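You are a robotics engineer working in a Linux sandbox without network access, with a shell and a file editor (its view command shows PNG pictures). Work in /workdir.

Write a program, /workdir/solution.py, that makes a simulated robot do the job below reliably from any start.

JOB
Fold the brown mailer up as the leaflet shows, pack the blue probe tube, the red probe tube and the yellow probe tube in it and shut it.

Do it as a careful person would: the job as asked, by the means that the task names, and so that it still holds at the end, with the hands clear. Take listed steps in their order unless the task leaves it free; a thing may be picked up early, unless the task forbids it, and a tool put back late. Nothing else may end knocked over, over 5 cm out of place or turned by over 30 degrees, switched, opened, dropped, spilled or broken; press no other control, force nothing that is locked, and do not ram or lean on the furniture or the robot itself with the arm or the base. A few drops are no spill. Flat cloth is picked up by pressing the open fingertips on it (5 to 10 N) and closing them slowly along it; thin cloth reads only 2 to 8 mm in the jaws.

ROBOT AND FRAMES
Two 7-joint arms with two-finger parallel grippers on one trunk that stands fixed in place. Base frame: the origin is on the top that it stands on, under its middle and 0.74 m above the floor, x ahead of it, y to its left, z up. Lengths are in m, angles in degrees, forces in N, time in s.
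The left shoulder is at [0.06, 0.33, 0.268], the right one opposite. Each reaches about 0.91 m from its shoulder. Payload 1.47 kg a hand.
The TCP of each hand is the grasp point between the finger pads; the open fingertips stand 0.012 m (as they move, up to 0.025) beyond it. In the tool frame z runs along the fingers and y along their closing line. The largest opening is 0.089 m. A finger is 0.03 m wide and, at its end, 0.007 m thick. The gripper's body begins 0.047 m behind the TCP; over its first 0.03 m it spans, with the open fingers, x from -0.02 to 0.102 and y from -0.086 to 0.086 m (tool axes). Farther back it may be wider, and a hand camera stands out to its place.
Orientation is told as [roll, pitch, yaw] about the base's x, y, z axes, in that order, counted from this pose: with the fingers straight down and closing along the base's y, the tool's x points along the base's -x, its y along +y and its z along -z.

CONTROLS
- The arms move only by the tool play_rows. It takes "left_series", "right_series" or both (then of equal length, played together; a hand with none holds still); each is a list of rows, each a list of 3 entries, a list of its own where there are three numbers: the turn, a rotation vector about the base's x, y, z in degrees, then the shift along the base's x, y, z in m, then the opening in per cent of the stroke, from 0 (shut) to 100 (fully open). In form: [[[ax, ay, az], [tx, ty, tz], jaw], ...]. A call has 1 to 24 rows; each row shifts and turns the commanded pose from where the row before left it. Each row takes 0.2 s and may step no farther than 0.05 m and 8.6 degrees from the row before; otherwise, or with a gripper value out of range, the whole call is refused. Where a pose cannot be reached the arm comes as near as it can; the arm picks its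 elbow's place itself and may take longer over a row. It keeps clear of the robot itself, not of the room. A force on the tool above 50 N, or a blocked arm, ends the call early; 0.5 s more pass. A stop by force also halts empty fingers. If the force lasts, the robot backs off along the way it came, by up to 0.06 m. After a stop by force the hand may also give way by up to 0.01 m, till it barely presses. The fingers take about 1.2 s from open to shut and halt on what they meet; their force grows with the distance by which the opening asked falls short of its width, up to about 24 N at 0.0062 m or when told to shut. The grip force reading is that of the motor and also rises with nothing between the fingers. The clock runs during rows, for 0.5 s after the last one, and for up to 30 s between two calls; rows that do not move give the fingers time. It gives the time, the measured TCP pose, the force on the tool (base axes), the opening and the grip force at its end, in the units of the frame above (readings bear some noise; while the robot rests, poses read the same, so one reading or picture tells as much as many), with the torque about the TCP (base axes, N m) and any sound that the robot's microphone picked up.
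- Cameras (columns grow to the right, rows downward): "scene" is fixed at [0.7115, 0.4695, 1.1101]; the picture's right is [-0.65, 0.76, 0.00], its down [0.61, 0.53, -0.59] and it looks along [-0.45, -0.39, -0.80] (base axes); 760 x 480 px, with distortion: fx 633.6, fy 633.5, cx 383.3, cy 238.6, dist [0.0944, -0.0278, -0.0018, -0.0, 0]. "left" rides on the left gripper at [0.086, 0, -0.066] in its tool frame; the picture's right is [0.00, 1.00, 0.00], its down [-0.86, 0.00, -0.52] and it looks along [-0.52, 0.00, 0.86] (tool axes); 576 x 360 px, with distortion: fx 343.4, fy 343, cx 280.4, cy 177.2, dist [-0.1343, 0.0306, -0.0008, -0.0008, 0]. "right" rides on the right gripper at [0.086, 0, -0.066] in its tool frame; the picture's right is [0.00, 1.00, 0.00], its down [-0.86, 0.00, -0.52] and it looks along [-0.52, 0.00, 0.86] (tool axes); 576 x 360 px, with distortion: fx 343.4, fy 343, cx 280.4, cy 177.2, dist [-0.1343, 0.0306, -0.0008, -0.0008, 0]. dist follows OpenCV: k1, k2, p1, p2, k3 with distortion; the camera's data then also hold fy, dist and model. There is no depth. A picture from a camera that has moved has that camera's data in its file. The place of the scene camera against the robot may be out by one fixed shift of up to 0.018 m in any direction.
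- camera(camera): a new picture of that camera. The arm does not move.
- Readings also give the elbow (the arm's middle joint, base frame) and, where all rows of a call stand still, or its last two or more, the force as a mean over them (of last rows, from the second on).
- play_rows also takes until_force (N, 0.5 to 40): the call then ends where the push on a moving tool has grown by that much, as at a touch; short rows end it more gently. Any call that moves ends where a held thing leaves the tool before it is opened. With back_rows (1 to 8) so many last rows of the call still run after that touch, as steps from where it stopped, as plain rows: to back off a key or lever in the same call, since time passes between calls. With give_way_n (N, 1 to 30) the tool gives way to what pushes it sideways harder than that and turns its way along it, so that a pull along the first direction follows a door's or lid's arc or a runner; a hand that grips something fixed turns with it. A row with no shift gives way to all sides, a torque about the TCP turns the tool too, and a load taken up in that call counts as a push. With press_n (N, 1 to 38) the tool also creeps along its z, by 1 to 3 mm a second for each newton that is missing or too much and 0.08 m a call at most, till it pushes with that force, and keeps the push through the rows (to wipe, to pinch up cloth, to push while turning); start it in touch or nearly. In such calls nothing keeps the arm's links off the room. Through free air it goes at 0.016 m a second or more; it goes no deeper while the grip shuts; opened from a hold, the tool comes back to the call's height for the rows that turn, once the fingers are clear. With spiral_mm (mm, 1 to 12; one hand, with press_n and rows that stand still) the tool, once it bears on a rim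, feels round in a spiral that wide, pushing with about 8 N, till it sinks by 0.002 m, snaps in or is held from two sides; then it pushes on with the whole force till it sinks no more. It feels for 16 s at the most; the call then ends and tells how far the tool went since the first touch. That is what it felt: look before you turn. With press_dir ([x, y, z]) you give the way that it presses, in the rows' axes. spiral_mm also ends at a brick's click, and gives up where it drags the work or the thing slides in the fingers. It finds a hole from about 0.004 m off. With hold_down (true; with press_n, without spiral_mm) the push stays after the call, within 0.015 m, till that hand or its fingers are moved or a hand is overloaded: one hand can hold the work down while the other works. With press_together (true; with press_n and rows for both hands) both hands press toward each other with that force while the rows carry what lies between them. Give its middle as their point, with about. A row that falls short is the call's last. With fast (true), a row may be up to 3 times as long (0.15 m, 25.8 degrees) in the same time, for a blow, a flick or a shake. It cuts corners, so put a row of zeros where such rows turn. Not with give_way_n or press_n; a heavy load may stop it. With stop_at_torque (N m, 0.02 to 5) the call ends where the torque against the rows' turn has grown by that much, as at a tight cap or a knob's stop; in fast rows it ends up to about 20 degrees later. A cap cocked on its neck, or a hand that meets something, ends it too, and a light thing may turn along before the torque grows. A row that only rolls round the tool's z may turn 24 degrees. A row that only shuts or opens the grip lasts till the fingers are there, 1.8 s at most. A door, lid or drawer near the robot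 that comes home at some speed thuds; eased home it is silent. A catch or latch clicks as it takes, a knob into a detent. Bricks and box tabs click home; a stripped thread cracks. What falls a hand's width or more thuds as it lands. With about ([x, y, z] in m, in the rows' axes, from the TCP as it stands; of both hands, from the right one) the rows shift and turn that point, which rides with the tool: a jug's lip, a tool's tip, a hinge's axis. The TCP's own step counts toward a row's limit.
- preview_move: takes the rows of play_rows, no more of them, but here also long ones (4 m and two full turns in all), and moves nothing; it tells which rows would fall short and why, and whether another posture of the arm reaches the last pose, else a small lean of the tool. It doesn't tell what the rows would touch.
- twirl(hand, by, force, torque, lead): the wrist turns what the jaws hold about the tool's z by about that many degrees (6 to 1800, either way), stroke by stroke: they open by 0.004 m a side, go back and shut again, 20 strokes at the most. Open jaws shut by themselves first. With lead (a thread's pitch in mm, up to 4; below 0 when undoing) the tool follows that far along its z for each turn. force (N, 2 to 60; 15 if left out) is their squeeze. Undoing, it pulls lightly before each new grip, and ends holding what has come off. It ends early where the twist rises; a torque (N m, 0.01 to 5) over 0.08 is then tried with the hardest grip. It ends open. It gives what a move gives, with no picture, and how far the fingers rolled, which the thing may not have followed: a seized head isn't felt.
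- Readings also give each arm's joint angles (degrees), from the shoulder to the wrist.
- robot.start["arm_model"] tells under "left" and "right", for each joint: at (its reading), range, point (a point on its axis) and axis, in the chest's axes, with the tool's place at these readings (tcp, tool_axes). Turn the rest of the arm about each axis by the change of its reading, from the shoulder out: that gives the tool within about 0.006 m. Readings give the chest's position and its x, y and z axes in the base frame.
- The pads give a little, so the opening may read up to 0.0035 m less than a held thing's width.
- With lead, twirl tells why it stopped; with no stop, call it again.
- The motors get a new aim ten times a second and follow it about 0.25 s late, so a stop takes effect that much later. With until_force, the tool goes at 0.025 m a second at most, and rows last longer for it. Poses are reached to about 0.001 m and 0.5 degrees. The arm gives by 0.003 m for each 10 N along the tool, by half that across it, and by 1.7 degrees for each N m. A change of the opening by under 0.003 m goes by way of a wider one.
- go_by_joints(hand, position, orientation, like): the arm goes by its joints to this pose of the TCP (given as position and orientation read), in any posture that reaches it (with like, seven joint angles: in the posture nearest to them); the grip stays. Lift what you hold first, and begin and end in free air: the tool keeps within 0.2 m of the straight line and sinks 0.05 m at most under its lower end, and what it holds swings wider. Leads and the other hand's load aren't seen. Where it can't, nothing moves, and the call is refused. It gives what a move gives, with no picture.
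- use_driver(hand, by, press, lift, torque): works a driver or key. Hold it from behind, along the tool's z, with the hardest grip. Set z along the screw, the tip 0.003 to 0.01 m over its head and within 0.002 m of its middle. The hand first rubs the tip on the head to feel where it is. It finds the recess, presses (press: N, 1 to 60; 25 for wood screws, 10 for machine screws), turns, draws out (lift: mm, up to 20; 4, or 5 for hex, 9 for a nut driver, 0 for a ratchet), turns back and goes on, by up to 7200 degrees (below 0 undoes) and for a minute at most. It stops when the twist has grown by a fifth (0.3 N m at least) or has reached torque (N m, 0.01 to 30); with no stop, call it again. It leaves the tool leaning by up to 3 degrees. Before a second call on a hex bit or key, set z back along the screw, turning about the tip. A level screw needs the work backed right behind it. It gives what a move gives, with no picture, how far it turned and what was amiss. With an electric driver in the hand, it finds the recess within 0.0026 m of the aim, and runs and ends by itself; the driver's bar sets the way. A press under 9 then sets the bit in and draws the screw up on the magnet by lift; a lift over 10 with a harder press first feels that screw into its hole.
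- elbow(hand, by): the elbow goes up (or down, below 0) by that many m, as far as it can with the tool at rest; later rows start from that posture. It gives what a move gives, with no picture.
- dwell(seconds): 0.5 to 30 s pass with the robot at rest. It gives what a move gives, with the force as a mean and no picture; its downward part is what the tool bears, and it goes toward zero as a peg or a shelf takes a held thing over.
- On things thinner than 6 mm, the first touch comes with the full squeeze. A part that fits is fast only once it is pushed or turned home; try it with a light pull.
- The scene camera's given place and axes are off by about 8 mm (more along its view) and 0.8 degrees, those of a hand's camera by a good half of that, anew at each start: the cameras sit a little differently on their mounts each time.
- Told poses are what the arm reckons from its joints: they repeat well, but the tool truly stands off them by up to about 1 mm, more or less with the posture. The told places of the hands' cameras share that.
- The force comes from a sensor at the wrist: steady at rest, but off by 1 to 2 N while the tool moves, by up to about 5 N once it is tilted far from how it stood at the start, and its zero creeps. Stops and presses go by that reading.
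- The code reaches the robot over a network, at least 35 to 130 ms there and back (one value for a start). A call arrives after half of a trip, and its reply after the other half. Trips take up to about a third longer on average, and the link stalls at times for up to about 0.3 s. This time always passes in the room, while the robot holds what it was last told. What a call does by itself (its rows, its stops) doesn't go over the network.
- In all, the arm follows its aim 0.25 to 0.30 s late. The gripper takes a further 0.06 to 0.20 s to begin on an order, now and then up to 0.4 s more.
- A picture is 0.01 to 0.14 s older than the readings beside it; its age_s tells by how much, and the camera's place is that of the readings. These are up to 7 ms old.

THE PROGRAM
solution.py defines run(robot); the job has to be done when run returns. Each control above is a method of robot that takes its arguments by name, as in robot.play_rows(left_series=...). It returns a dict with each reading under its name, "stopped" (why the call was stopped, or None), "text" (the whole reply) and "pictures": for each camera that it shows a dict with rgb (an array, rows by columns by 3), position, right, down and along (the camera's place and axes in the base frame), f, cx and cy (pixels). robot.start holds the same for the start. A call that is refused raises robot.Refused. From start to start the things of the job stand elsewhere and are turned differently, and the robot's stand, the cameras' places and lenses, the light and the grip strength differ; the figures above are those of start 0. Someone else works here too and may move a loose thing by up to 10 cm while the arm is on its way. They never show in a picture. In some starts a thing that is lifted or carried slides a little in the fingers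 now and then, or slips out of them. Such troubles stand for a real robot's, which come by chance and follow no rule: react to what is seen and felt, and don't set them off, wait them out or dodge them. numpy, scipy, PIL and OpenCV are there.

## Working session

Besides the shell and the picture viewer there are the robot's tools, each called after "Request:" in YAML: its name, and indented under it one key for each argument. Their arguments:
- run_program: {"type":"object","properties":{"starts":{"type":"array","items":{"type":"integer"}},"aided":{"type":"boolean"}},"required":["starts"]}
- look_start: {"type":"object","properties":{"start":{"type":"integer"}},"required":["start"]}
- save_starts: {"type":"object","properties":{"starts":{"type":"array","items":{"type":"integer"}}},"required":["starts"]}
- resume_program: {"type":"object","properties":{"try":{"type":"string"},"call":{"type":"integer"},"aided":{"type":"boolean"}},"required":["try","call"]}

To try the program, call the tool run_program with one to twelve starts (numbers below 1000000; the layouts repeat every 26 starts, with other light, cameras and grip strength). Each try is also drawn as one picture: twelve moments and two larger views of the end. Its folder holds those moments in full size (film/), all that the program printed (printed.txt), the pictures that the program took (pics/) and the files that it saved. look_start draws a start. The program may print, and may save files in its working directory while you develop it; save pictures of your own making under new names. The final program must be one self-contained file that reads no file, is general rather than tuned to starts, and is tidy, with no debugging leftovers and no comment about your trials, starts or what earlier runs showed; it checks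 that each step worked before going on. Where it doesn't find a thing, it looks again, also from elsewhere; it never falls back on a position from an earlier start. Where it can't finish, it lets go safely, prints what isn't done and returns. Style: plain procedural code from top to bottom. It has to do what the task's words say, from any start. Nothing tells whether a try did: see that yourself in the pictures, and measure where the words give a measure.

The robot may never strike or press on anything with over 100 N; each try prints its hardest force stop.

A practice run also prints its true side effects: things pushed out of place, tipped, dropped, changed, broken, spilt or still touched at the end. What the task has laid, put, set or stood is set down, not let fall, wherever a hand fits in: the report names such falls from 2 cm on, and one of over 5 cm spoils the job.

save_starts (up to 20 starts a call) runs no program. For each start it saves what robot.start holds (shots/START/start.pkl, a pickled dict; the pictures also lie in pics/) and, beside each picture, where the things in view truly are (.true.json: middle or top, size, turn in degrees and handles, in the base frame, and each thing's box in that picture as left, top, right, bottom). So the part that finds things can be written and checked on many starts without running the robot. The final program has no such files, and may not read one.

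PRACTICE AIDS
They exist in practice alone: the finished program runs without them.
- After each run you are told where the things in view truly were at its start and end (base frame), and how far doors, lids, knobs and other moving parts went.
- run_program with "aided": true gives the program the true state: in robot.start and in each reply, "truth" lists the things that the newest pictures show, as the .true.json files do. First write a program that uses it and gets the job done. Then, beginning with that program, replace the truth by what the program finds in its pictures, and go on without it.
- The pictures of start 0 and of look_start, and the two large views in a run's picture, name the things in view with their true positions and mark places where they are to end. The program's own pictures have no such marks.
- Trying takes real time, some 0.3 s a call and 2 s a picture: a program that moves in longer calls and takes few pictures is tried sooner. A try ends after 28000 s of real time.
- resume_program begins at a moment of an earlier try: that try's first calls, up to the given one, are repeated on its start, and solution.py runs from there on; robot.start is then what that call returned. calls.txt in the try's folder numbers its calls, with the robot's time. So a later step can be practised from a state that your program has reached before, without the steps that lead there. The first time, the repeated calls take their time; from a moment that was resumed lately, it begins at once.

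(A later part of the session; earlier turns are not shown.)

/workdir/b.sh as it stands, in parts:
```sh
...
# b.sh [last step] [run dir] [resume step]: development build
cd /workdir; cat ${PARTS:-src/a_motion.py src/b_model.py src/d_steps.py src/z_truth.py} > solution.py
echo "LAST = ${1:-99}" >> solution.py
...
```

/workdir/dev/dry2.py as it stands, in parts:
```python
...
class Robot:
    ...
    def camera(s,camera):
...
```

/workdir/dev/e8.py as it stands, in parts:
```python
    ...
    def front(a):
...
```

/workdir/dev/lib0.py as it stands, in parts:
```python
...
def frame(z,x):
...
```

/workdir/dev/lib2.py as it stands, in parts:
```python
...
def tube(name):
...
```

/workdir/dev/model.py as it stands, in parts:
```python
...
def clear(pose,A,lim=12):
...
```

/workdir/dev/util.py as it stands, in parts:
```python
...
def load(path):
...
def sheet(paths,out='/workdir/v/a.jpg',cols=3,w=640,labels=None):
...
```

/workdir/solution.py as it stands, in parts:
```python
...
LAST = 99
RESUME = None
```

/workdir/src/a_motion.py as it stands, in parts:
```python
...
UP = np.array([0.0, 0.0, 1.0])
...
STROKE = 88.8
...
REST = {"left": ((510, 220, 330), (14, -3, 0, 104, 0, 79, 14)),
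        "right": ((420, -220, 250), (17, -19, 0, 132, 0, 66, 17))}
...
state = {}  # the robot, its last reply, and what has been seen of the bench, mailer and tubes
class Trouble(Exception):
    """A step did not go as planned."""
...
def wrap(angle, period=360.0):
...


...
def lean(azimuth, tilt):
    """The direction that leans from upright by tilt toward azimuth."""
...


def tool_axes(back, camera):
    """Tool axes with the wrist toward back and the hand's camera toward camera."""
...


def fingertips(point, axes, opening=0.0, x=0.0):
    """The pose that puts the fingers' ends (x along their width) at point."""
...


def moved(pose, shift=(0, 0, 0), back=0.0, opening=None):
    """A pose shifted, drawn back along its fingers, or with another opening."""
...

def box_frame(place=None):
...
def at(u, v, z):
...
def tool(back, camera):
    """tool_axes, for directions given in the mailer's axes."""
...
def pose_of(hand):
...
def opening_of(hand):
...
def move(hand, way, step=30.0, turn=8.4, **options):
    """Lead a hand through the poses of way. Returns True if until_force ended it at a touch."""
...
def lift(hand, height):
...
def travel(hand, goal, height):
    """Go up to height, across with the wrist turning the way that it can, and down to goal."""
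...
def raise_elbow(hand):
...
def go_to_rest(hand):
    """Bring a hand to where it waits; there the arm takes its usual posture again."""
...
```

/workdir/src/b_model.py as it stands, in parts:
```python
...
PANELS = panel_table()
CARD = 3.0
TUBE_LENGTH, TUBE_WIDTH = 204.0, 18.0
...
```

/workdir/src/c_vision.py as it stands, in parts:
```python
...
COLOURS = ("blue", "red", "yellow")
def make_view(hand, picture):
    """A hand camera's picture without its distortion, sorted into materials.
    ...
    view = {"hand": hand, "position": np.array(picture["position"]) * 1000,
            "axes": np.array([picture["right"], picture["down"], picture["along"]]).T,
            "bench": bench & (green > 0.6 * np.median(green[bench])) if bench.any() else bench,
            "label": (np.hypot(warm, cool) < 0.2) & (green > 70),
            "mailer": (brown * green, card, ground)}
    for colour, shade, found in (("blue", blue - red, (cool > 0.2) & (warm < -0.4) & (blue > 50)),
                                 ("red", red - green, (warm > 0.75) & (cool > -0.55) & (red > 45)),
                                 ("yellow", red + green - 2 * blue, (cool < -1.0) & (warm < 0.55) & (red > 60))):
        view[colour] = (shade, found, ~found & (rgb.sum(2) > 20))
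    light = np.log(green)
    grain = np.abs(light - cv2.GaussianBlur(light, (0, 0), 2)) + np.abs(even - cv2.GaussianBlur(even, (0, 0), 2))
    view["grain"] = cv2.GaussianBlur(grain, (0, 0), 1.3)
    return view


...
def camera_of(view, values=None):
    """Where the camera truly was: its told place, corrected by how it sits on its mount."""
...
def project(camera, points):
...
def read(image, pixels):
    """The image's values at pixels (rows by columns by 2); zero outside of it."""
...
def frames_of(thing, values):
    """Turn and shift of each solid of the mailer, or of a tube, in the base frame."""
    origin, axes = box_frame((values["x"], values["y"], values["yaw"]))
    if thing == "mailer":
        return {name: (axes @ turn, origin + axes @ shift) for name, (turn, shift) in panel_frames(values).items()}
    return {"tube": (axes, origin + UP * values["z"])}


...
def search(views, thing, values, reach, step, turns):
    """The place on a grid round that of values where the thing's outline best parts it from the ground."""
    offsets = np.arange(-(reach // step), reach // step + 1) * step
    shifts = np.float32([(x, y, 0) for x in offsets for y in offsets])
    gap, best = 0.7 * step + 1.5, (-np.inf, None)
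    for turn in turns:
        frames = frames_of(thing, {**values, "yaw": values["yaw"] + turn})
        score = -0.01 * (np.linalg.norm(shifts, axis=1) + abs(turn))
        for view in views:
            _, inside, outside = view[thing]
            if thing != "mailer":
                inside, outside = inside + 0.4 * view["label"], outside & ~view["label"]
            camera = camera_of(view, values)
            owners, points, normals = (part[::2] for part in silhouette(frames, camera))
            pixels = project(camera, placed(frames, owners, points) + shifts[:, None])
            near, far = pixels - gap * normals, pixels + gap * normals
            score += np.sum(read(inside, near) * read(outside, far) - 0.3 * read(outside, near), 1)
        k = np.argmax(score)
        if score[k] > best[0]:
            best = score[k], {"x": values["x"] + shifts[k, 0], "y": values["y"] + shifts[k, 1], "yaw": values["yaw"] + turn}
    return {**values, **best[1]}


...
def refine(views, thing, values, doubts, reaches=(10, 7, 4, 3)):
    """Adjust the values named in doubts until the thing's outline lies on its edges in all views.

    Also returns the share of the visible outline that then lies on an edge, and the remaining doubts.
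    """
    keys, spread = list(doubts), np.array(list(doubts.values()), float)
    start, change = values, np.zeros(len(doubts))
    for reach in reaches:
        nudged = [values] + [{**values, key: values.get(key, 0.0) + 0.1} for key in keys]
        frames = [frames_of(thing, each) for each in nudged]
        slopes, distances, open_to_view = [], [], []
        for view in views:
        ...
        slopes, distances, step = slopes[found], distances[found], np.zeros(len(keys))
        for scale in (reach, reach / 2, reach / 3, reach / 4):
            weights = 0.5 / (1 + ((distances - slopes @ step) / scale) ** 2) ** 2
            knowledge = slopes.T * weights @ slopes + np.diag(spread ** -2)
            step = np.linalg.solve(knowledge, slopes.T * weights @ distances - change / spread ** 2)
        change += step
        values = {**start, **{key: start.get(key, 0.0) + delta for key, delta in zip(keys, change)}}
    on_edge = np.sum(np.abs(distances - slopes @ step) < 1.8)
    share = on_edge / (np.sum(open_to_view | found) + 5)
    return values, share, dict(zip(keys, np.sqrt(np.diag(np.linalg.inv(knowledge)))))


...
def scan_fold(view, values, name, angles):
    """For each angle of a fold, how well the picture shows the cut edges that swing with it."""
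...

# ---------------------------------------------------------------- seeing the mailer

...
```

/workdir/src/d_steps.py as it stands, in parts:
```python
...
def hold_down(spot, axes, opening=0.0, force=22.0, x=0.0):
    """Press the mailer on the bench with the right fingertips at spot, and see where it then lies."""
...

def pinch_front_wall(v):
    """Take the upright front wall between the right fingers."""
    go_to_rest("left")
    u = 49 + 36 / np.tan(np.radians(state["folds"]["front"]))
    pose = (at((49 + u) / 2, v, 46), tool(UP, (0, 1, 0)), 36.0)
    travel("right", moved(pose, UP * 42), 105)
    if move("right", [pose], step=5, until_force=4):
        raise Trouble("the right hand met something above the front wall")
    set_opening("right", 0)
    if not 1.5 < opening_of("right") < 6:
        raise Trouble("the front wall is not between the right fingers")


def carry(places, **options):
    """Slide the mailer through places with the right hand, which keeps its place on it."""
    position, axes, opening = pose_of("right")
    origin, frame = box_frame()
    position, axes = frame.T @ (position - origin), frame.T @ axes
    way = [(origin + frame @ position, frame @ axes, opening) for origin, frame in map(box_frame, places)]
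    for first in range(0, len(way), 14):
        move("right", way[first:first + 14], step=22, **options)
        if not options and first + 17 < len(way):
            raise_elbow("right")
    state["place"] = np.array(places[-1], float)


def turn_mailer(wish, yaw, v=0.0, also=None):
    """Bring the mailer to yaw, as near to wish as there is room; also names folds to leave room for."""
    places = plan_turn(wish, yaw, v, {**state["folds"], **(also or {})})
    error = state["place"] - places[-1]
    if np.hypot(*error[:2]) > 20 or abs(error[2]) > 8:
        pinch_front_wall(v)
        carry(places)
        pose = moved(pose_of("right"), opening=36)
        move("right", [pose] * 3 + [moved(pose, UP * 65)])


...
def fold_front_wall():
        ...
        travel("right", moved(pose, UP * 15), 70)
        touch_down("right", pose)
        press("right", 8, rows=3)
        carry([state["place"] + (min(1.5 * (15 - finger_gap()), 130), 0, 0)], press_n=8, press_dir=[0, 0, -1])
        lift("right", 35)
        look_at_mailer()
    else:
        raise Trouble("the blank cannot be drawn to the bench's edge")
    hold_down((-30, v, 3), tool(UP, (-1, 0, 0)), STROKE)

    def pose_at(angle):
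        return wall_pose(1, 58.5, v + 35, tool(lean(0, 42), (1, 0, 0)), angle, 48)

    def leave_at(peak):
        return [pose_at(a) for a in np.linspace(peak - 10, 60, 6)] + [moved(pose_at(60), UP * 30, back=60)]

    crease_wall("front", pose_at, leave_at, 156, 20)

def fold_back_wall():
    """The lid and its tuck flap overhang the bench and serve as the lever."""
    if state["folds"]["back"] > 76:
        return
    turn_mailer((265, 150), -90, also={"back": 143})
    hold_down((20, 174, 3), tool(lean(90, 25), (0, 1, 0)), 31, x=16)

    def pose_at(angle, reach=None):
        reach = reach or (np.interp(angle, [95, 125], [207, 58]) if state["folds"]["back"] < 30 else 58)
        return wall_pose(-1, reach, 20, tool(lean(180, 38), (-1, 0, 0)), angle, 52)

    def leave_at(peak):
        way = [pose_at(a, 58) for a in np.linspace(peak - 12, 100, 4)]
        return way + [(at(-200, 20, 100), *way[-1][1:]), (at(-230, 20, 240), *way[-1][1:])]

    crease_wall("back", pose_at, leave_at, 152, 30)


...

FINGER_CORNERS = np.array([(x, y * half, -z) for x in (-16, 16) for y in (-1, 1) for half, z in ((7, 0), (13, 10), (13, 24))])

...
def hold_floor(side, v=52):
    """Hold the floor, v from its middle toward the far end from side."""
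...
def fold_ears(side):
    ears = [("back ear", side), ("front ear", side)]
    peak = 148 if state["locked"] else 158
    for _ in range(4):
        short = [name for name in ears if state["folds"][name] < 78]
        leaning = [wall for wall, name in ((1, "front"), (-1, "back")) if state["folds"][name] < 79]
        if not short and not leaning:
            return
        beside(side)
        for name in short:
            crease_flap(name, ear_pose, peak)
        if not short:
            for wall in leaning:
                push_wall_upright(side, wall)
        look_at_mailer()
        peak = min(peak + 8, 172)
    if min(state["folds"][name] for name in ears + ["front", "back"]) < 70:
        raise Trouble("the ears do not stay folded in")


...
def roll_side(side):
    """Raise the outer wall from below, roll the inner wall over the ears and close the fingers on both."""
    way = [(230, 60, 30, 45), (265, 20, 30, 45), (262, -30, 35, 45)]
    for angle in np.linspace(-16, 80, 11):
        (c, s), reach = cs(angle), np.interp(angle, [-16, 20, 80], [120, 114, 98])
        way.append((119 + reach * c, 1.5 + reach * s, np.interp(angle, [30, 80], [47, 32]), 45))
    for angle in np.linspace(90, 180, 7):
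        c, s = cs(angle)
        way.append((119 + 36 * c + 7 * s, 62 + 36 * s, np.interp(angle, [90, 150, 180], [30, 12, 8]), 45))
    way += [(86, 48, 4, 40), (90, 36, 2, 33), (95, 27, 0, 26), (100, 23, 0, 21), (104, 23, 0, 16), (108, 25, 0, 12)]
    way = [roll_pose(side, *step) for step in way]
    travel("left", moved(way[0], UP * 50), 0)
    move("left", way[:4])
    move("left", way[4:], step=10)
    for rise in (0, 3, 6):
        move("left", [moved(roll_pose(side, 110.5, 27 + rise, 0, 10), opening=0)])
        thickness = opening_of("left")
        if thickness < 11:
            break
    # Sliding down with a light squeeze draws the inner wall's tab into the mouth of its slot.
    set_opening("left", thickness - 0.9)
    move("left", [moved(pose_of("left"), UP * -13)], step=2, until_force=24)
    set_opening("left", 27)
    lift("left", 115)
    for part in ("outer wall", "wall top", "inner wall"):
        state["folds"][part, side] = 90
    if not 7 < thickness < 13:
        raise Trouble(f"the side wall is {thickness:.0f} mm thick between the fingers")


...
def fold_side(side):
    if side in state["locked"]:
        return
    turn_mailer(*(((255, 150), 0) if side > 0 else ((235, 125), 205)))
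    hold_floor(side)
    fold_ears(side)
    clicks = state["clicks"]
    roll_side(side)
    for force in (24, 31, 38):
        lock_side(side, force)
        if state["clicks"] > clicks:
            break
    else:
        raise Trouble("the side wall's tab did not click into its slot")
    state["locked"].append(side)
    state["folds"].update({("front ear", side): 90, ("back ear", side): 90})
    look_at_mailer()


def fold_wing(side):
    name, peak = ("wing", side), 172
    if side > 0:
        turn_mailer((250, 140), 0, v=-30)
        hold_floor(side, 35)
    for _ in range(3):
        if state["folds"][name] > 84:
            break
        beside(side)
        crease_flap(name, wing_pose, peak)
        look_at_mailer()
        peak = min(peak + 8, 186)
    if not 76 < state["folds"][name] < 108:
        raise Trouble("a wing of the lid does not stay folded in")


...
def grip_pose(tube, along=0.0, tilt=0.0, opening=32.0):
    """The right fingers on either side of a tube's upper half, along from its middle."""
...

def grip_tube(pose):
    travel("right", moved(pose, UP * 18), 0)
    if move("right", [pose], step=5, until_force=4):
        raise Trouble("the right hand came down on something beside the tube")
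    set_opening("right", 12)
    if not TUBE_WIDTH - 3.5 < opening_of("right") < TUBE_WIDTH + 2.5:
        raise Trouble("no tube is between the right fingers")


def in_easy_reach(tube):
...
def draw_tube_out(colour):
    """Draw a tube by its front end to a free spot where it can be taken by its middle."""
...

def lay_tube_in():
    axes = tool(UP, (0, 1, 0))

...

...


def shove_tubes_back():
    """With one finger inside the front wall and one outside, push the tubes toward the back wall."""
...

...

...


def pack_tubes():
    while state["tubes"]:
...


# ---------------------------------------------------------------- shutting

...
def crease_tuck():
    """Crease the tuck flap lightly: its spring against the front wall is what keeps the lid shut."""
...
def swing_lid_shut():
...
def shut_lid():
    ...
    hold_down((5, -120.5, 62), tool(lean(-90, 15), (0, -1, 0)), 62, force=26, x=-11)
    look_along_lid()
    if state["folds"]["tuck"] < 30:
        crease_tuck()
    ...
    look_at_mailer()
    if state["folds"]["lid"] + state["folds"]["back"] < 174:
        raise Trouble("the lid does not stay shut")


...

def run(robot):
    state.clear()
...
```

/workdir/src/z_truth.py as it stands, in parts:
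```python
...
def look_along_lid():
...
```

View /workdir/v/a.jpg

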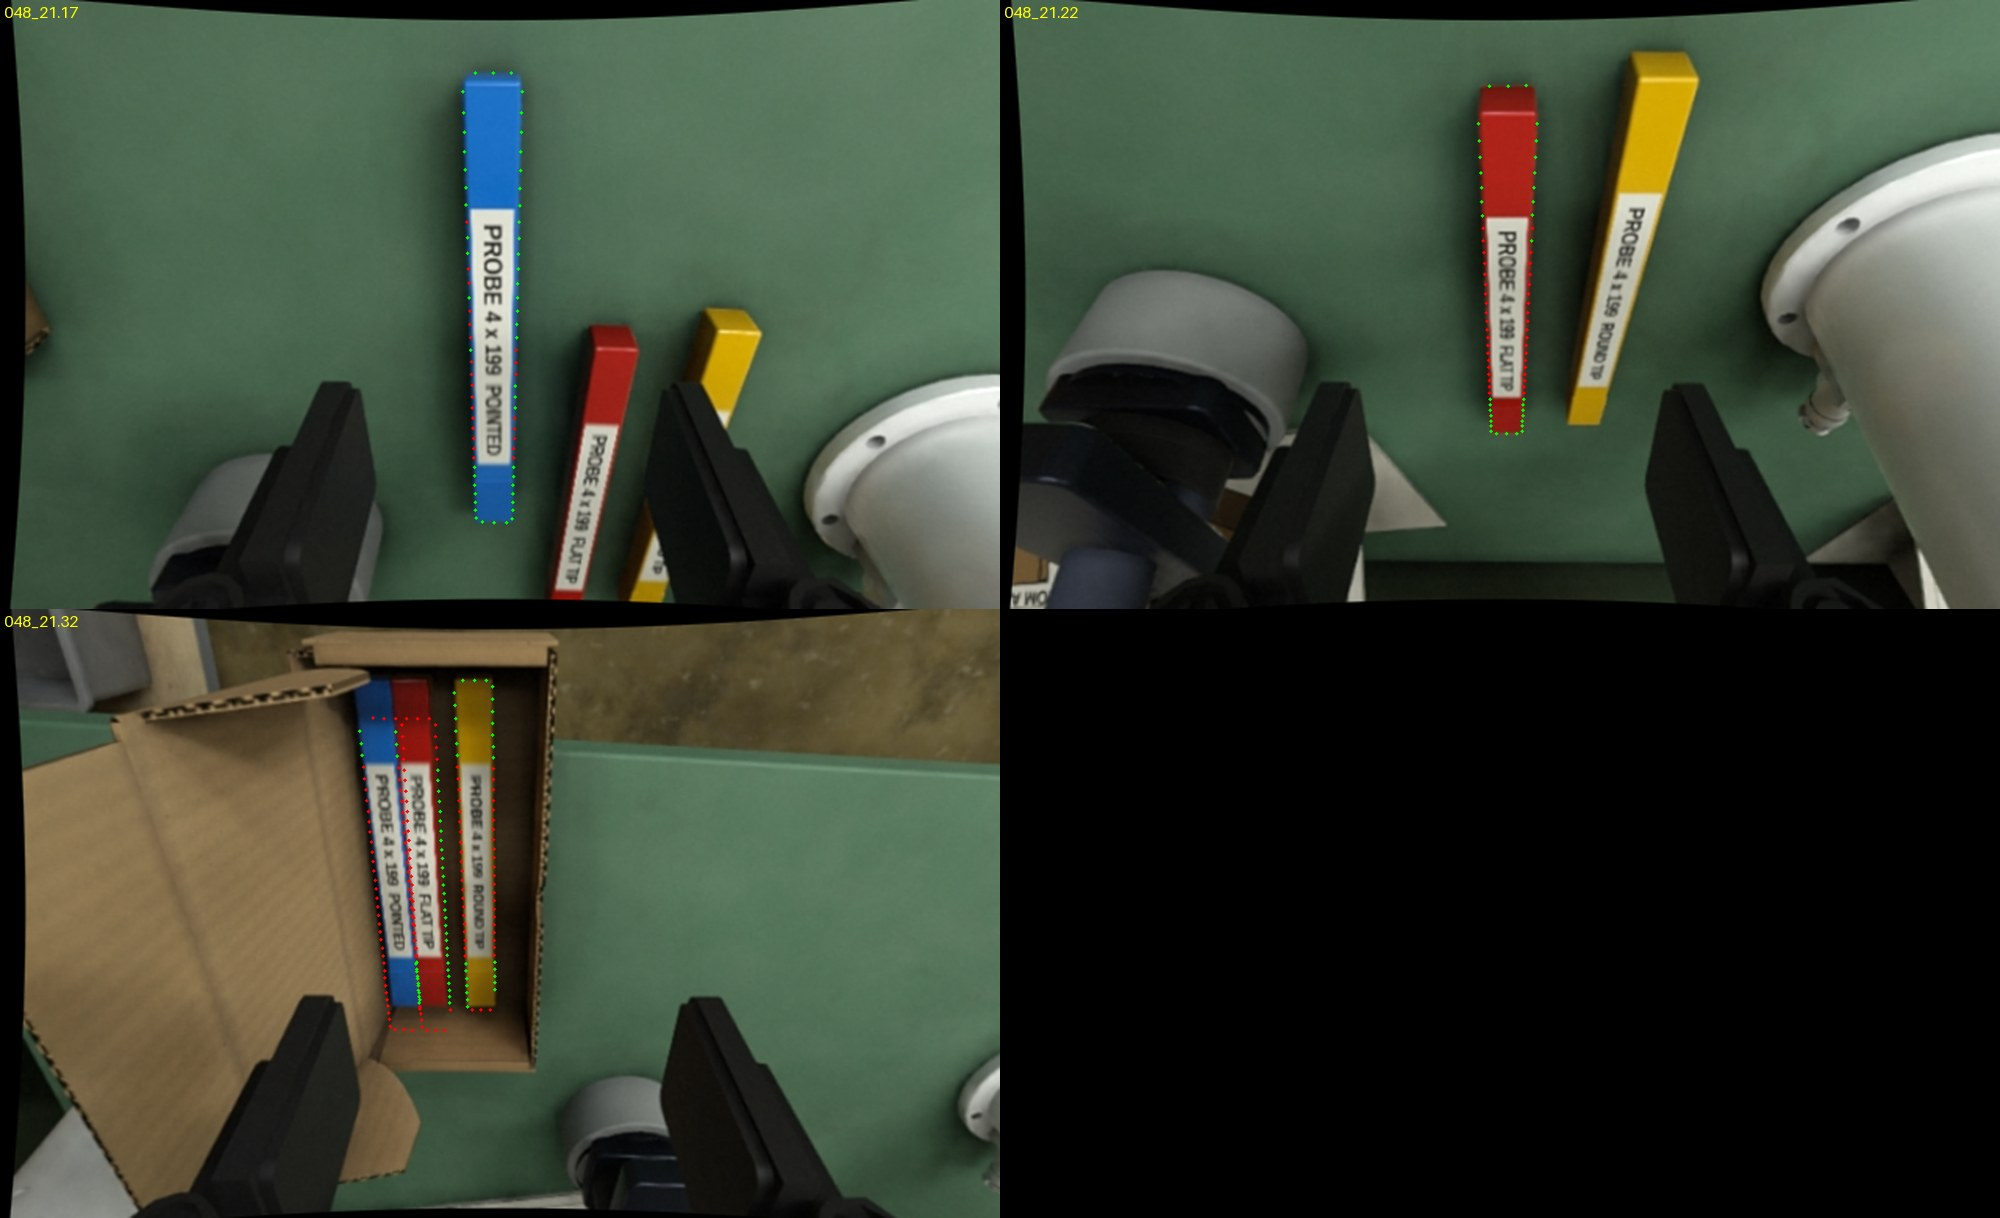

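```bash
cd /workdir; python3 - <<'EOF'
s=open('src/c_vision.py').read()
s=s.replace('view[colour] = (shade, found, ~found & (rgb.sum(2) > 20))','view[colour] = (shade, found, ~found & (ground | card))')
s=s.replace('''                inside, outside = inside + 0.4 * view["label"], outside & ~view["label"]''','''                inside = inside + 0.4 * view["label"]''')
open('src/c_vision.py','w').write(s)
EOF
cd dev; python3 v3.py '04[378]_*' 043_5.01 | grep -v inside; python3 - <<'EOF'
import pickle,numpy as np
from util import sheet
l=pickle.load(open('/workdir/runs/043_start5/look001.pkl','rb'))
for h,p in l['pics']: print(h,np.round(p['position'],3),np.round(p['along'],2))
sheet([p['rgb'] for h,p in l['pics']][:6],out='/workdir/v/b.jpg',cols=3,w=500)
EOF
```

```text
043_15.01 b -0.4 0.3 -0.4 sh 0.96; r -0.6 0.7 -0.3 sh 0.79; y -0.7 0.8 -0.2 sh 0.87; bench 350.0 348 466.0 472 3.2s
043_21.01 b -1.3 0.0 -0.4 sh 0.95; r -1.9 -1.6 0.8 sh 0.44; y -1.8 -0.6 0.2 sh 0.47; bench 298.0 298 468.0 479 2.9s
043_5.01 b -1.1 -0.0 0.1 sh 0.95; r -1.6 -0.0 0.1 sh 0.50; y -1.4 -2.2 0.0 sh 0.72; bench 0.0 348 420.0 421 2.6s
047_5.08 blue -0.6 -0.9 0.2 sh 0.64 0.2s
047_5.11 blue -0.8 -1.6 0.2 sh 0.75 0.2s
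047_5.15 red -2.1 -0.5 0.1 sh 0.87 0.2s
047_5.16 red -1.1 -1.4 -0.6 sh 0.86 0.1s
047_5.20 yellow -1.5 -0.9 -0.0 sh 0.87 0.2s
047_5.21 yellow -1.0 -1.2 -0.6 sh 0.85 0.2s
048_11.01 b -0.9 1.0 0.5 sh 0.92; r -1.5 0.1 0.1 sh 0.73; y -1.3 -0.3 -0.4 sh 0.60; bench 348.0 348 468.0 464 2.6s
048_19.01 b -1.4 0.3 -0.1 sh 0.86; r -2.2 -0.5 1.3 sh 0.51; y -2.4 -0.3 0.5 sh 0.70; bench 348.0 348 468.0 461 2.6s
048_2.01 b 0.0 -0.1 0.3 sh 0.82; r 0.3 -1.2 0.4 sh 0.94; y 1.4 -1.1 -0.0 sh 0.83; bench 396.0 398 516.0 516 2.5s
048_21.01 b -1.2 0.1 -0.5 sh 0.94; r -1.9 -1.3 0.6 sh 0.44; y -2.0 -0.7 0.3 sh 0.55; bench 298.0 298 468.0 479 2.8s
048_21.17 blue 0.1 -0.9 -0.2 sh 0.68 0.2s
048_21.22 red -0.9 -1.3 -0.1 sh 0.80 0.2s
048_21.23 red -0.4 -1.1 0.4 sh 0.73 0.1s
048_21.28 yellow -0.7 -1.5 0.3 sh 0.84 0.1s
048_21.29 yellow -0.3 -1.6 0.2 sh 0.74 0.1s
right [ 0.506 -0.221  0.315] [-0.51  0.   -0.86]
left [ 0.27  -0.056  0.317] [ 0.    0.52 -0.85]
left [0.507 0.111 0.285] [-0.52  0.   -0.86]
left [0.526 0.239 0.326] [-0.51 -0.   -0.86]
right [0.487 0.01  0.315] [-0.52 -0.   -0.85]
right [ 0.29  -0.036  0.276] [ 0.    0.52 -0.86]
right [ 0.239 -0.106  0.346] [-0.    0.52 -0.86]
```

View /workdir/v/b.jpg

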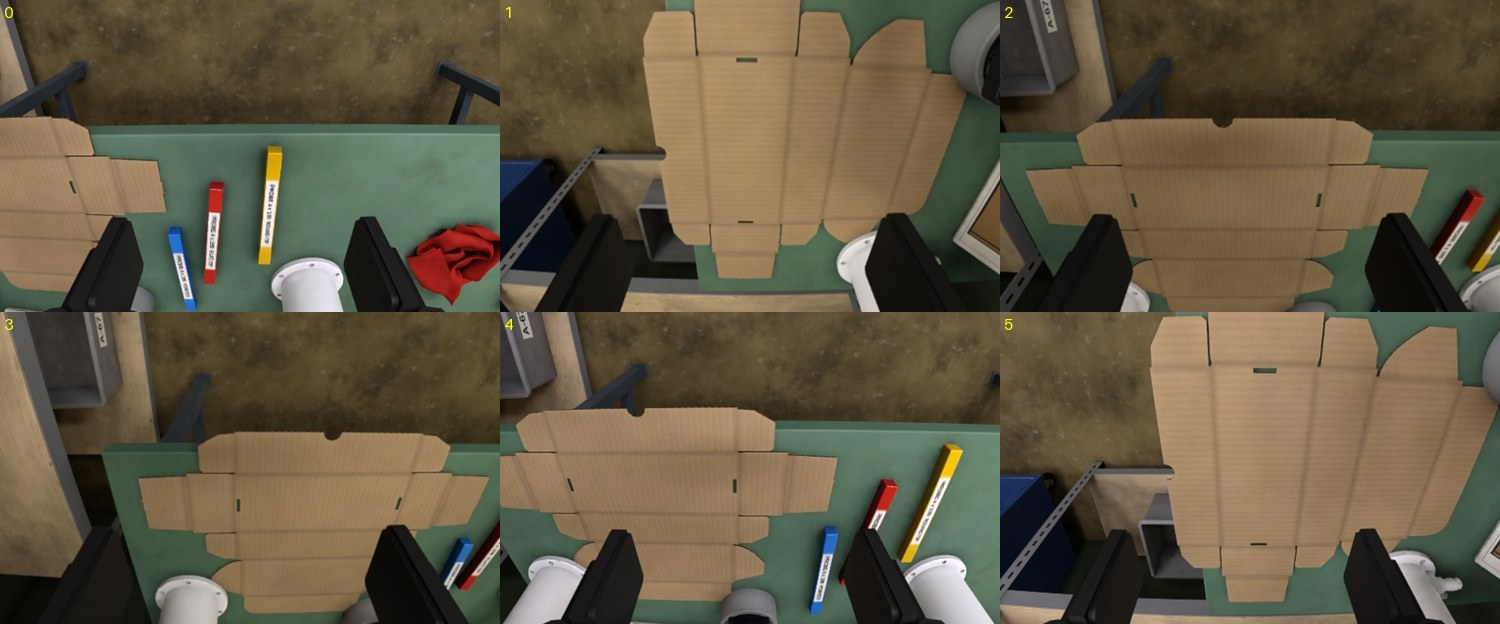

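```bash
cd /workdir; cp src/d_steps.py dev/d_steps_old.py; cp src/z_truth.py dev/z_truth_old.py; python3 - <<'EOF'
s=open('src/c_vision.py').read()
i=s.index('# ---------------------------------------------------------------- seeing the mailer')
s=s[:i]+'''# ---------------------------------------------------------------- finding the things

PLACE = ("x", "y", "yaw")
SIDE_WALL = {"outer wall": 89.5, "wall top": 84.0, "inner wall": 95.5}


def upright(x, y, z, azimuth=0.0):
    """A pose to look from: the fingers down and open, the camera toward azimuth."""
    return np.array([x, y, z], float), tool_axes(UP, lean(azimuth, 90)), STROKE


def mailer_values():
    return {**state["mounts"], **state["folds"], **dict(zip(PLACE, state["place"]))}


def fit_mailer(view, held=False):
    """The mailer's place and folds in a view, and the share of its outline that bears them out."""
    values = mailer_values()
    doubts = {name: 2.5 for name, fold in state["folds"].items() if fold > 20 and name[0] not in SIDE_WALL}
    doubts.update({"lid": 1.0, "tuck": 1.0}, **dict(zip(PLACE, (0.3, 0.3, 0.1) if held else (8, 8, 4))))
    starts = [values]
    if not held:
        starts.append(search([view], "mailer", values, 126, 9, np.arange(-40, 41, 4.0)))
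        starts = [search([view], "mailer", start, 16, 4, np.arange(-6, 7, 2.0)) for start in starts]
    fits = [refine([view], "mailer", start, doubts) for start in starts]
    settled = fits[-1][0] if fits[-1][1] > fits[0][1] + 0.08 else fits[0][0]
    for name in state["watched"]:
        angles = np.arange(-6, 112, 3.0)
        support = scan_fold(view, settled, name, angles)
        if support.max() > 2:
            settled[name] = values[name] = angles[np.argmax(support)]
    return refine([view], "mailer", {**values, **{key: settled[key] for key in PLACE}}, doubts, (7, 4, 3))


def note_mailer(view, held=False):
    """Note where a view shows the mailer. Returns True if it was seen well, about where it should be."""
    values, share = fit_mailer(view, held)
    if share < (0.4 if held else 0.55):
        return False
    before, state["place"] = state["place"], np.array([values[key] for key in PLACE])
    if np.linalg.norm((state["place"] - before)[:2]) > 35:
        return False
    state["folds"] = {name: values[name] for name in PANELS}
    return True


def look_at_mailer():
    """Measure the mailer with the left hand's camera, from other places if the first will not do."""
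    for dx, dy, z in ((175, -15, 240), (170, -10, 245), (150, 50, 310), (150, -70, 310), (175, -15, 240)):
        x, y, _ = state["place"]
        travel("left", upright(x + dx, y + dy, z), 0 if pose_of("left")[0][0] > x + 140 else 150)
        view = take_view("left")
        if note_mailer(view):
            return view
    raise Trouble("the mailer cannot be made out")


def view_along_lid():
    travel("left", (at(10, 105, 290), tool(lean(0, 15), (0, 1, 0)), 62.0), 270)
    return take_view("left")


def measure_lid():
    """Tell the lid's fold from the mailer's outline, seen from its end and from the front."""
    views = [view_along_lid(), look_at_mailer()]
    doubts = {"x": 1, "y": 1, "yaw": 0.5, "lid": 5}
    fits = [refine(views, "mailer", {**mailer_values(), "lid": lid}, doubts) for lid in (91, 76, 60, 45, 30, 15, 0)]
    state["folds"]["lid"] = max(fits, key=lambda fit: fit[1])[0]["lid"]


def look_into_mailer():
    """The places (u, v) of the tubes that lie in the mailer; v is told from a tube's far end."""
    lift("right", 225)
    move("right", [(at(30, 55, 235), tool(UP, (0, 1, 0)), 66.0)], step=48)
    view = take_view("right")
    if not note_mailer(view):
        raise Trouble("the mailer is not where it was left")
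    u, v = np.meshgrid(np.arange(-47, 48.0), np.arange(-130, 100.0))
    origin, axes = box_frame()
    pixels = project(camera_of(view), origin + np.dstack([u, v, 0 * u + CARD + TUBE_WIDTH]) @ axes.T)
    inside = {}
    for colour in COLOURS:
        found = read(view[colour][1], pixels) > 0.5
        rows = found.sum(1) > TUBE_WIDTH / 2
        if rows[v[:, 0] < -60].sum() > 12 and rows[v[:, 0] > 40].sum() > 12:
            inside[colour] = (np.median(u[found & (v > 40)]), v[rows].min() + TUBE_LENGTH / 2)
    return inside


def fit_tube(views, colour, place, reach):
    """The place of a tube that lies within reach of place, and the share of its outline that bears it out."""
    values = {**state["mounts"], "x": place[0], "y": place[1], "yaw": 0.0}
    values = search(views, colour, values, reach, 8, np.arange(-88, 90, 4.0))
    values = search(views, colour, values, 15, 3, np.arange(-4, 5, 2.0))
    values, share = refine(views, colour, values, {"x": 10, "y": 10, "yaw": 5}, (6, 4, 3))
    return np.array([values["x"], values["y"], wrap(values["yaw"], 180)]), share


def views_from(hand, poses):
    views = []
    for pose in poses:
        travel(hand, upright(*pose), 0)
        views.append(take_view(hand))
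    return views


def search_for_tube(colour):
    """Look over the whole bench for a tube."""
    lift("right", 250)
    for x, y in ((370, -100), (370, -260), (390, 40), (280, -140), (400, 170)):
        place, share = fit_tube(views_from("right", [(x, y, 290)]), colour, (x - 160, y), 200)
        if share > 0.45:
            state["tubes"][colour] = place
            return
    raise Trouble(f"the {colour} tube cannot be found")


def look_at_tube(colour, pose_over):
    """Measure a tube from close by, from the pose that pose_over gives for its place."""
    for _ in range(4):
        before = state["tubes"][colour]
        travel("right", pose_over(before), 125)
        place, share = fit_tube([take_view("right")], colour, before, 128)
        if share < 0.45:
            search_for_tube(colour)
            continue
        state["tubes"][colour] = place
        if np.linalg.norm((place - before)[:2]) < 20:
            return
    raise Trouble(f"the {colour} tube cannot be made out")


def bench_edge(view, axis, across):
    """How far the bench reaches along x (axis 0) or y (axis 1), going by the lines at across."""
    along = np.arange(200, 700, 2.0)
    points = np.zeros((len(along), len(across), 3))
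    points[..., axis], points[..., 1 - axis] = along[:, None], across
    on_bench = read(view["bench"], project(camera_of(view), points)).mean(1) > 0.15
    if not on_bench.any():
        raise Trouble("the bench's edge cannot be made out")
    return along[on_bench].max()


def survey():
    """Find the blank, the tubes and the bench's edges; the blank also shows how the cameras sit on the hands."""
    go_to_rest("right")
    go_to_rest("left")
    left = views_from("left", [(270, 30, 250, -90), (420, 110, 220), (440, 240, 260)])
    go_to_rest("left")
    right = views_from("right", [(420, -220, 250), (400, 10, 250), (290, 50, 210, -90), (240, -20, 280, -90),
                                 (260, -170, 280, -90)])
    go_to_rest("right")
    values = {**state["folds"], "x": 240, "y": 190, "yaw": 90}
    values = search([left[0], left[2], right[3]], "mailer", values, 190, 12, np.arange(-180, 180, 6.0))
    values = search(left + right, "mailer", values, 10, 5, np.arange(-4, 5, 2.0))
    mounts = {(hand, k): doubt for hand in REST for k, doubt in enumerate((3, 3, 7, 0.5, 0.5, 0.5))}
    values, share = refine(left + right, "mailer", values, {"x": 20, "y": 20, "yaw": 10, **mounts}, (20, 14, 10, 7, 4, 3, 3))
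    if share < 0.8:
        raise Trouble("the views of the blank do not agree")
    state["mounts"] = {key: values[key] for key in mounts}
    state["bench front"] = bench_edge(right[4], 0, np.arange(-220, -60, 4.0))
    state["bench left"] = bench_edge(left[2], 1, np.arange(50, 290, 4.0))
    for colour in COLOURS:
        state["tubes"][colour], share = fit_tube([right[0], right[1], right[4]], colour, (150, -140), 200)
        if share < 0.3:
            search_for_tube(colour)
    state["place"] = np.array([values[key] for key in PLACE])
'''
s=s.replace('''    return {"tube": (axes, origin + UP * values["z"])}''','''    return {"tube": (axes, origin)}''')
s=s.replace('''    Also returns the share of the visible outline that then lies on an edge, and the remaining doubts.''','''    Also returns the share of the visible outline that then lies on an edge.''')
s=s.replace('''    share = on_edge / (np.sum(open_to_view | found) + 5)
    return values, share, dict(zip(keys, np.sqrt(np.diag(np.linalg.inv(knowledge)))))''','''    return values, on_edge / (np.sum(open_to_view | found) + 5)''')
open('src/c_vision.py','w').write(s)

s=open('src/d_steps.py').read()
def rep(a,b,n=1):
    global s
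    assert s.count(a)==n,(a,s.count(a)); s=s.replace(a,b)
rep('''    if not 1.5 < opening_of("right") < 6:
        raise Trouble("the front wall is not between the right fingers")
''','''    check_pinch()
''')
rep('''def pinch_front_wall(v):''','''def check_pinch():
    if not 1.5 < opening_of("right") < 6:
        raise Trouble("the front wall is not between the right fingers")


def pinch_front_wall(v):''')
rep('''    position, axes = frame.T @ (position - origin), frame.T @ axes
    way = [(origin + frame @ position, frame @ axes, opening) for origin, frame in map(box_frame, places)]
    for first in range(0, len(way), 14):
        move("right", way[first:first + 14], step=22, **options)
        if not options and first + 17 < len(way):
            raise_elbow("right")
    state["place"] = np.array(places[-1], float)
''','''    position, axes = frame.T @ (position - origin), frame.T @ axes
    way = [(origin + frame @ position, frame @ axes, opening) for origin, frame in map(box_frame, places)]
    move("right", way, step=22, **options)
    state["place"] = np.array(places[-1], float)
''')
rep('''        carry(places)
''','''        for first in range(0, len(places), 7):
            if first % 14 == 0 and 0 < first < len(places) - 3:
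                raise_elbow("right")
            carry(places[first:first + 7])
            check_pinch()
''')
rep('''    hold_down((-30, v, 3), tool(UP, (-1, 0, 0)), STROKE)
''','''    state["watched"] = ["front"]
    hold_down((-30, v, 3), tool(UP, (-1, 0, 0)), STROKE)
''')
rep('''    hold_down((20, 174, 3), tool(lean(90, 25), (0, 1, 0)), 31, x=16)
''','''    state["watched"] = ["back"]
    hold_down((20, 174, 3), tool(lean(90, 25), (0, 1, 0)), 31, x=16)
''')
rep('''    peak = 148 if state["locked"] else 158
''','''    state["watched"], peak = ears, 148 if state["locked"] else 158
''')
rep('''if state["folds"][name] < 78]''','''if state["folds"][name] < 70]''')
rep('''    if min(state["folds"][name] for name in ears + ["front", "back"]) < 70:''','''    if min(state["folds"][name] for name in ears) < 60 or min(state["folds"]["front"], state["folds"]["back"]) < 72:''')
rep('''    for part in ("outer wall", "wall top", "inner wall"):
        state["folds"][part, side] = 90
''','''    state["watched"] = []
    state["folds"].update({(part, side): fold for part, fold in SIDE_WALL.items()})
''')
rep('''    turn_mailer(*(((255, 150), 0) if side > 0 else ((235, 125), 205)))
    hold_floor(side)
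''','''    turn_mailer(*END_TO_FRONT[side])
    hold_floor(side)
''')
rep('''FINGER_CORNERS =''','''# The places at which one or the other end of the mailer overhangs the bench toward the left hand.
END_TO_FRONT = {1: ((255, 150), 0), -1: ((235, 125), 205)}
FINGER_CORNERS =''')
rep('''    name, peak = ("wing", side), 172
    if side > 0:
        turn_mailer((250, 140), 0, v=-30)
        hold_floor(side, 35)
''','''    name, peak = ("wing", side), 178 if side > 0 else 172
    if side > 0:
        turn_mailer(*PACKING_PLACE, v=-30)
        hold_floor(side, 35)
    elif pose_of("right")[0][2] > 100:
        turn_mailer(*END_TO_FRONT[side])
        hold_floor(side)
    state["watched"] = [name]
''')
rep('''END_TO_FRONT = {1: ((255, 150), 0), -1: ((235, 125), 205)}
''','''END_TO_FRONT = {1: ((255, 150), 0), -1: ((235, 125), 205)}
PACKING_PLACE = ((250, 140), 0)
''')
rep('''        if state["folds"][name] > 84:''','''        if state["folds"][name] > 82:''')
i=s.index('def lay_tube_in'); j=s.index('def shove_tubes_back')
s=s[:i]+'''def over_floor(u, v, z, opening=12.0):
    """The right fingers as they hold a tube lengthwise in the mailer, their ends at (u, v, z)."""
    return moved(fingertips(at(u, v, z), tool(UP, (0, 1, 0)), TUBE_WIDTH), opening=opening)


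def lay_tube_in(tube):
    """Carry the gripped tube over the front wall and set it down; one that will not go in is taken back."""
    way = [over_floor(110, 0, 85), over_floor(60, 0, 88), over_floor(15, 0, 85)]
    lift("right", 60)
    move("right", way, step=20)
    if opening_of("right") < TUBE_WIDTH - 3.5:
        raise Trouble("the tube slipped out of the right hand")
    if move("right", [over_floor(15, 0, 22)], step=5, until_force=3):
        back = grip_pose(tube, opening=12)
        move("right", way[::-1] + [moved(back, UP * 50), moved(back, UP * 12)], step=20)
        move("right", [moved(back, UP * -2)], step=4, until_force=1.5)
        raise Trouble("the tube met something on its way into the mailer")
    move("right", [over_floor(15, 0, 11)], step=4, until_force=1.5)
    set_opening("right", 23)
    lift("right", 110)


def centre_tube(u, v):
    """Shift a tube in the mailer along its length, so that the lid's wings can pass its ends."""
    grip_tube(over_floor(u, 0, 13, 27), 72)
    move("right", [over_floor(u, -v, 13.5)], step=3, until_force=6)
    set_opening("right", 23)
    lift("right", 110)


'''+s[j:]
rep('''def grip_tube(pose):
    travel("right", moved(pose, UP * 18), 0)
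''','''def grip_tube(pose, above=18.0):
    travel("right", moved(pose, UP * above), 0)
''')
i=s.index('def pack_tubes'); j=s.index('# ---------------------------------------------------------------- shutting')
s=s[:i]+'''def fetch_tube(colour):
    if not in_easy_reach(state["tubes"][colour]):
        look_at_tube(colour, lambda tube: moved(grip_pose(tube, 80, 18, 60), UP * 100))
        draw_tube_out(colour)
    look_at_tube(colour, lambda tube: moved(grip_pose(tube, 45, 0, 60), UP * 105))
    grip_tube(grip_pose(state["tubes"][colour]))
    lay_tube_in(state["tubes"][colour])


def pack_tubes():
    for _ in range(14):
        turn_mailer(*PACKING_PLACE)
        go_to_rest("left")
        inside = look_into_mailer()
        state["tubes"] = {colour: tube for colour, tube in state["tubes"].items() if colour not in inside}
        u, v = max(inside.values(), default=(-49, 0))
        if u > 8 and abs(v) > 3.5:
            centre_tube(u, v)
        elif not state["tubes"]:
            return
        elif u > -8:
            shove_tubes_back()
        else:
            fetch_tube(max(state["tubes"], key=lambda colour: state["tubes"][colour][1]))
    raise Trouble("the tubes do not come to lie in the mailer")


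'''+s[j:]
i=s.index('    look_along_lid()\n    if state["folds"]["tuck"] < 30'); j=s.index('    if state["folds"]["lid"] + state["folds"]["back"] < 174')
s=s[:i]+'''    state["watched"] = ["tuck"]
    note_mailer(view_along_lid(), held=True)
    for _ in range(2):
        if state["folds"]["tuck"] < 30:
            crease_tuck()
            note_mailer(view_along_lid(), held=True)
    state["watched"] = []
    swing_lid_shut()
    lift("left", 200)
    go_to_rest("right")
    measure_lid()
'''+s[j:]
i=s.index('def run(robot)')
s=s[:i]+'''def carry_out(name, step):
    """Do a step; after trouble let go, see how the mailer lies and try again. Returns True if it got done."""
    for attempt in range(5):
        try:
            if attempt and "place" in state:
                look_at_mailer()
            step()
            state["watched"] = []
            return True
        except Trouble as trouble:
            print(f"While {name}: {trouble}.")
            let_go()
    return False


STEPS = [("finding the mailer and the tubes", survey),
         ("folding the front wall", fold_front_wall),
         ("folding the back wall", fold_back_wall),
         ("folding the first side", lambda: fold_side(1)),
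         ("folding the second side", lambda: fold_side(-1)),
         ("folding the first wing", lambda: fold_wing(-1)),
         ("folding the second wing", lambda: fold_wing(1)),
         ("packing the tubes", pack_tubes),
         ("shutting the lid", shut_lid)]


def run(robot):
    state.clear()
    state.update({"robot": robot, "reply": robot.start, "clicks": 0, "locked": [], "watched": [], "tubes": {},
                  "mounts": {}, "folds": dict.fromkeys(PANELS, 0.0), "left opening": STROKE, "right opening": STROKE})
    for k, (name, step) in enumerate(STEPS):
        if not carry_out(name, step):
            print("Not done:", "; ".join(name for name, _ in STEPS[k:]))
            return
    let_go()
    print("The mailer is folded, packed and shut.")
'''
open('src/d_steps.py','w').write(s)
EOF
cat > src/z_log.py <<'EOF'


# ======== development logging (uses the truth, where given, only to print errors) ========
import pickle, copy, traceback
NAMES = {'front wall': 'front', 'back wall': 'back', 'lid': 'lid', 'tuck flap': 'tuck'}
for w, sd in (('right', 1), ('left', -1)):
    for n in ('front ear', 'back ear', 'outer wall', 'wall top', 'inner wall'): NAMES[f'{w} {n}'] = (n, sd)
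    NAMES[f'{w} lid wing'] = ('wing', sd)
TRUE = {'folds': dict.fromkeys(PANELS, 0.0), 'tubes': {}, 'seen': set(), 'place': None}
NCALL, NLOOK, SHOWN = [0], [0], {}
def short(k): return k if isinstance(k, str) else ''.join(w[0] for w in k[0].split()) + '+-'[k[1] < 0]
def absorb(r):
    TRUE['seen'] = set()
    for t in r.get('truth', []):
        n = t['name'].replace('brown mailer', '').strip()
        if 'now' in t: TRUE['folds'][NAMES[n]] = t['now']; TRUE['seen'].add(NAMES[n])
        elif n == '': TRUE['place'] = np.array([t['centre'][0] * 1000, t['centre'][1] * 1000, t['yaw']]); TRUE['seen'].add('place')
        elif 'tube' in n: TRUE['tubes'][n.split()[0]] = np.array([t['centre'][0] * 1000, t['centre'][1] * 1000, wrap(t['yaw'], 180), t['centre'][2] * 1000]); TRUE['seen'].add(n.split()[0])
def plain(): return copy.deepcopy({k: v for k, v in state.items() if k not in ('robot', 'reply')})
def say(*a): print('%3.0f c%d' % (state['reply']['time_s'], NCALL[0]), *a)
def ints(v): return ','.join('%.0f' % x for x in v).replace('-0,', '0,')
def take_view(hand):
    r = state['robot'].camera(camera=hand); absorb(r); NLOOK[0] += 1
    pickle.dump({'pics': [(hand, r['pictures'][hand])], 'prior': plain(), 'true': TRUE, 'by': [f.name for f in traceback.extract_stack()[-5:-1]]}, open(f'look{NLOOK[0]:03d}.pkl', 'wb'))
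    return make_view(hand, r['pictures'][hand])
_fit_mailer = fit_mailer
def fit_mailer(view, held=False):
    v, sh = _fit_mailer(view, held)
    p = np.array([v[k] for k in PLACE]); out = [f'L{NLOOK[0]}', ints(p)]
    if np.abs(p - state['place']).max() > 5: out.append('moved ' + ints(p - state['place']))
    if sh < 0.75: out.append('sh%.2f' % sh)
    if 'place' in TRUE['seen']:
        e = p - TRUE['place']; e[2] = wrap(e[2])
        if np.abs(e).max() > 2: out.append('ERR ' + ints(e))
    for k in PANELS:
        bad = k in TRUE['seen'] and abs(v[k] - TRUE['folds'][k]) > 5
        if (abs(v[k] - SHOWN.get(k, 0)) > 3.5 and k[0] not in SIDE_WALL) or (bad and SHOWN.get((k, 't')) != round(TRUE['folds'][k] / 3)):
            out.append(f'{short(k)}={v[k]:.0f}' + (f"/{TRUE['folds'][k]:.0f}" if k in TRUE['seen'] else '')); SHOWN[k] = v[k]; SHOWN[k, 't'] = round(TRUE['folds'][k] / 3)
    if len(out) > 2: say(*out)
    return v, sh
_fit_tube = fit_tube
def fit_tube(views, colour, place, reach):
    p, sh = _fit_tube(views, colour, place, reach)
    e = p - TRUE['tubes'][colour][:3] if colour in TRUE['tubes'] else 0 * p
    if sh < 0.55 or np.abs(e).max() > 2.5 or (len(views) == 1 and np.abs(p[:2] - place[:2]).max() > 8): say(f'L{NLOOK[0]}', colour, ints(p), 'sh%.2f' % sh, 'err', ints(e))
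    return p, sh
_look_into = look_into_mailer
def look_into_mailer():
    r = _look_into(); out = []
    for c, uv in r.items():
        out.append(f'{c[0]}({ints(uv)})')
        if c in TRUE['seen'] and TRUE['place'] is not None:
            o, M = box_frame(TRUE['place']); t = ((np.r_[TRUE['tubes'][c][:2], 0] - o) @ M)[:2]
            if np.abs(t - uv).max() > 2: out[-1] += f'/({ints(t)})'
    if out: say('in', *out)
    return r
_measure_lid = measure_lid
def measure_lid():
    _measure_lid(); say('lid %.0f back %.0f' % (state['folds']['lid'], state['folds']['back']))
_set_opening = set_opening
def set_opening(hand, opening):
    if hand == 'left' and opening < 20: say('thick %.1f' % (opening + 0.9))
    _set_opening(hand, opening)
_call = call
def call(control, **a):
    r = _call(control, **a)
    if 'heard' in r['text']: say([l for l in r['text'].split('\n') if 'heard' in l][0], a.get('press_n', ''))
    return r
_let_go = let_go
def let_go():
    import sys
    t = sys.exc_info()[1]
    if t:
        say('in', *[f.name for f in traceback.extract_tb(t.__traceback__)[1:]])
        print(*[l[:120].replace('left', 'L').replace('right', 'R') for l in state['reply']['text'].split('\n') if l.split(':')[0].split('_')[-1] in ('position',) or 'contact' in l or 'reach' in l], sep='; ')
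        for c in ('scene', 'left', 'right'): state['robot'].camera(camera=c)
        FAILS.append(1)
    _let_go()
    if len(FAILS) > MOST_FAILS: raise StopIteration
FAILS = []
class Counting:
    def __init__(s, robot): s.r = robot; s.Refused = robot.Refused
    def __getattr__(s, n):
        def f(**k):
            NCALL[0] += 1; return getattr(s.r, n)(**k)
        return f
def run(robot):
    state.clear()
    state.update({"robot": Counting(robot), "reply": robot.start, "clicks": 0, "locked": [], "watched": [], "tubes": {},
                  "mounts": {}, "folds": dict.fromkeys(PANELS, 0.0), "left opening": STROKE, "right opening": STROKE})
    first = 0
    if RESUME:
        d = pickle.loads(RESUME); first = d['step']; state.update(d['state']); TRUE.update(d['true']); NCALL[0] = d['call']; SHOWN.update(state['folds'])
    try:
        for k, (name, step) in list(enumerate(STEPS))[first:LAST]:
            pickle.dump({'step': k, 'state': plain(), 'true': TRUE, 'call': NCALL[0]}, open(f'step{k}.pkl', 'wb'))
            if k == 1: say(ints(state['place']), 'bench', state['bench front'], state['bench left'])
            if not carry_out(name, step): return say('NOT DONE', name)
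    except StopIteration:
        return say('GIVEN UP')
    if LAST > 9: let_go()
    say('done')
MOST_FAILS = 3
EOF
sed -i 's#src/a_motion.py src/b_model.py src/d_steps.py src/z_truth.py#src/a_motion.py src/b_model.py src/c_vision.py src/d_steps.py src/z_log.py#' b.sh; ./b.sh; python3 -m pyflakes solution.py 2>/dev/null | head; cat dev/dry2.py | head -60
```

```text
# kinematic dry run with a world that follows the program's expectations
import sys, os, numpy as np, json, pickle
from scipy.spatial.transform import Rotation as Rot
os.makedirs('/tmp/dry',exist_ok=True); os.chdir('/tmp/dry')
G={}; exec(open('/workdir/solution.py').read(),G); st=G['state']; s=int(sys.argv[1])
d=pickle.load(open(f'/workdir/shots/{s}/start.pkl','rb')); things={}
for c in('scene','left','right'):
    for t in json.load(open(f'/workdir/shots/{s}/pics/000_{c}.true.json'))['things']: things[t['name']]=t
class Robot:
    class Refused(Exception): pass
    def __init__(s):
        s.p={h:np.array(d[h+'_position']) for h in('left','right')}; s.R={h:G['FINGERS_DOWN'] for h in s.p}; s.j={h:100 for h in s.p}; s.n=0; s.start=s.r()
    def r(s,text=''):
        s.n+=1; o={'time_s':0,'text':text,'stopped':None}
        for h in s.p:
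            w=s.j[h]*0.888; w=(3 if h=='right' else 9) if w==0 else 18 if abs(w-12)<0.1 else w
            o.update({h+'_position':s.p[h].tolist(),h+'_orientation':Rot.from_matrix(s.R[h]@G['FINGERS_DOWN']).as_euler('xyz',degrees=True).tolist(),h+'_opening':w/1000,h+'_contact_force':[0,0,0]})
        return o
    def play_rows(s,**k):
        for h in s.p:
            rows=k.get(h+'_series') or []; assert len(rows)<=24
            for a,t,j in rows:
                assert np.linalg.norm(t)<=0.05 and np.linalg.norm(a)<=8.6 and 0<=j<=100
                s.p[h]=s.p[h]+t; s.R[h]=Rot.from_rotvec(a,degrees=True).as_matrix()@s.R[h]; s.j[h]=j
            if rows and k.get('until_force')==3 and k.get(h+'_series')[-1][2]!=1200/88.8: s.p[h][2]+=0.008; return s.r('stopped in row 1 as much as was asked')
        return s.r('heard: click' if k.get('press_n')==14 else '')
    def go_by_joints(s,hand,position,orientation,like=None): s.p[hand]=np.array(position); s.R[hand]=Rot.from_euler('xyz',orientation,degrees=True).as_matrix()@G['FINGERS_DOWN']; return s.r()
    def camera(s,camera):
        if st['tubes'] or st['locked']: G['TRUE'].update(place=st['place'].copy(),folds=dict(st['folds'])); G['TRUE']['tubes'].update({k:np.r_[v,9] for k,v in st['tubes'].items()}); T=[]
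        else: T=list(things.values())
        return {'truth':T,'pictures':{camera:{k:np.array(v) if isinstance(v,list) else v for k,v in d['pictures']['scene'].items()}}}
    def dwell(s,seconds): return s.r()
    def elbow(s,hand,by): return s.r()
import time; t=time.time(); G['run'](Robot()); print(time.time()-t)
```

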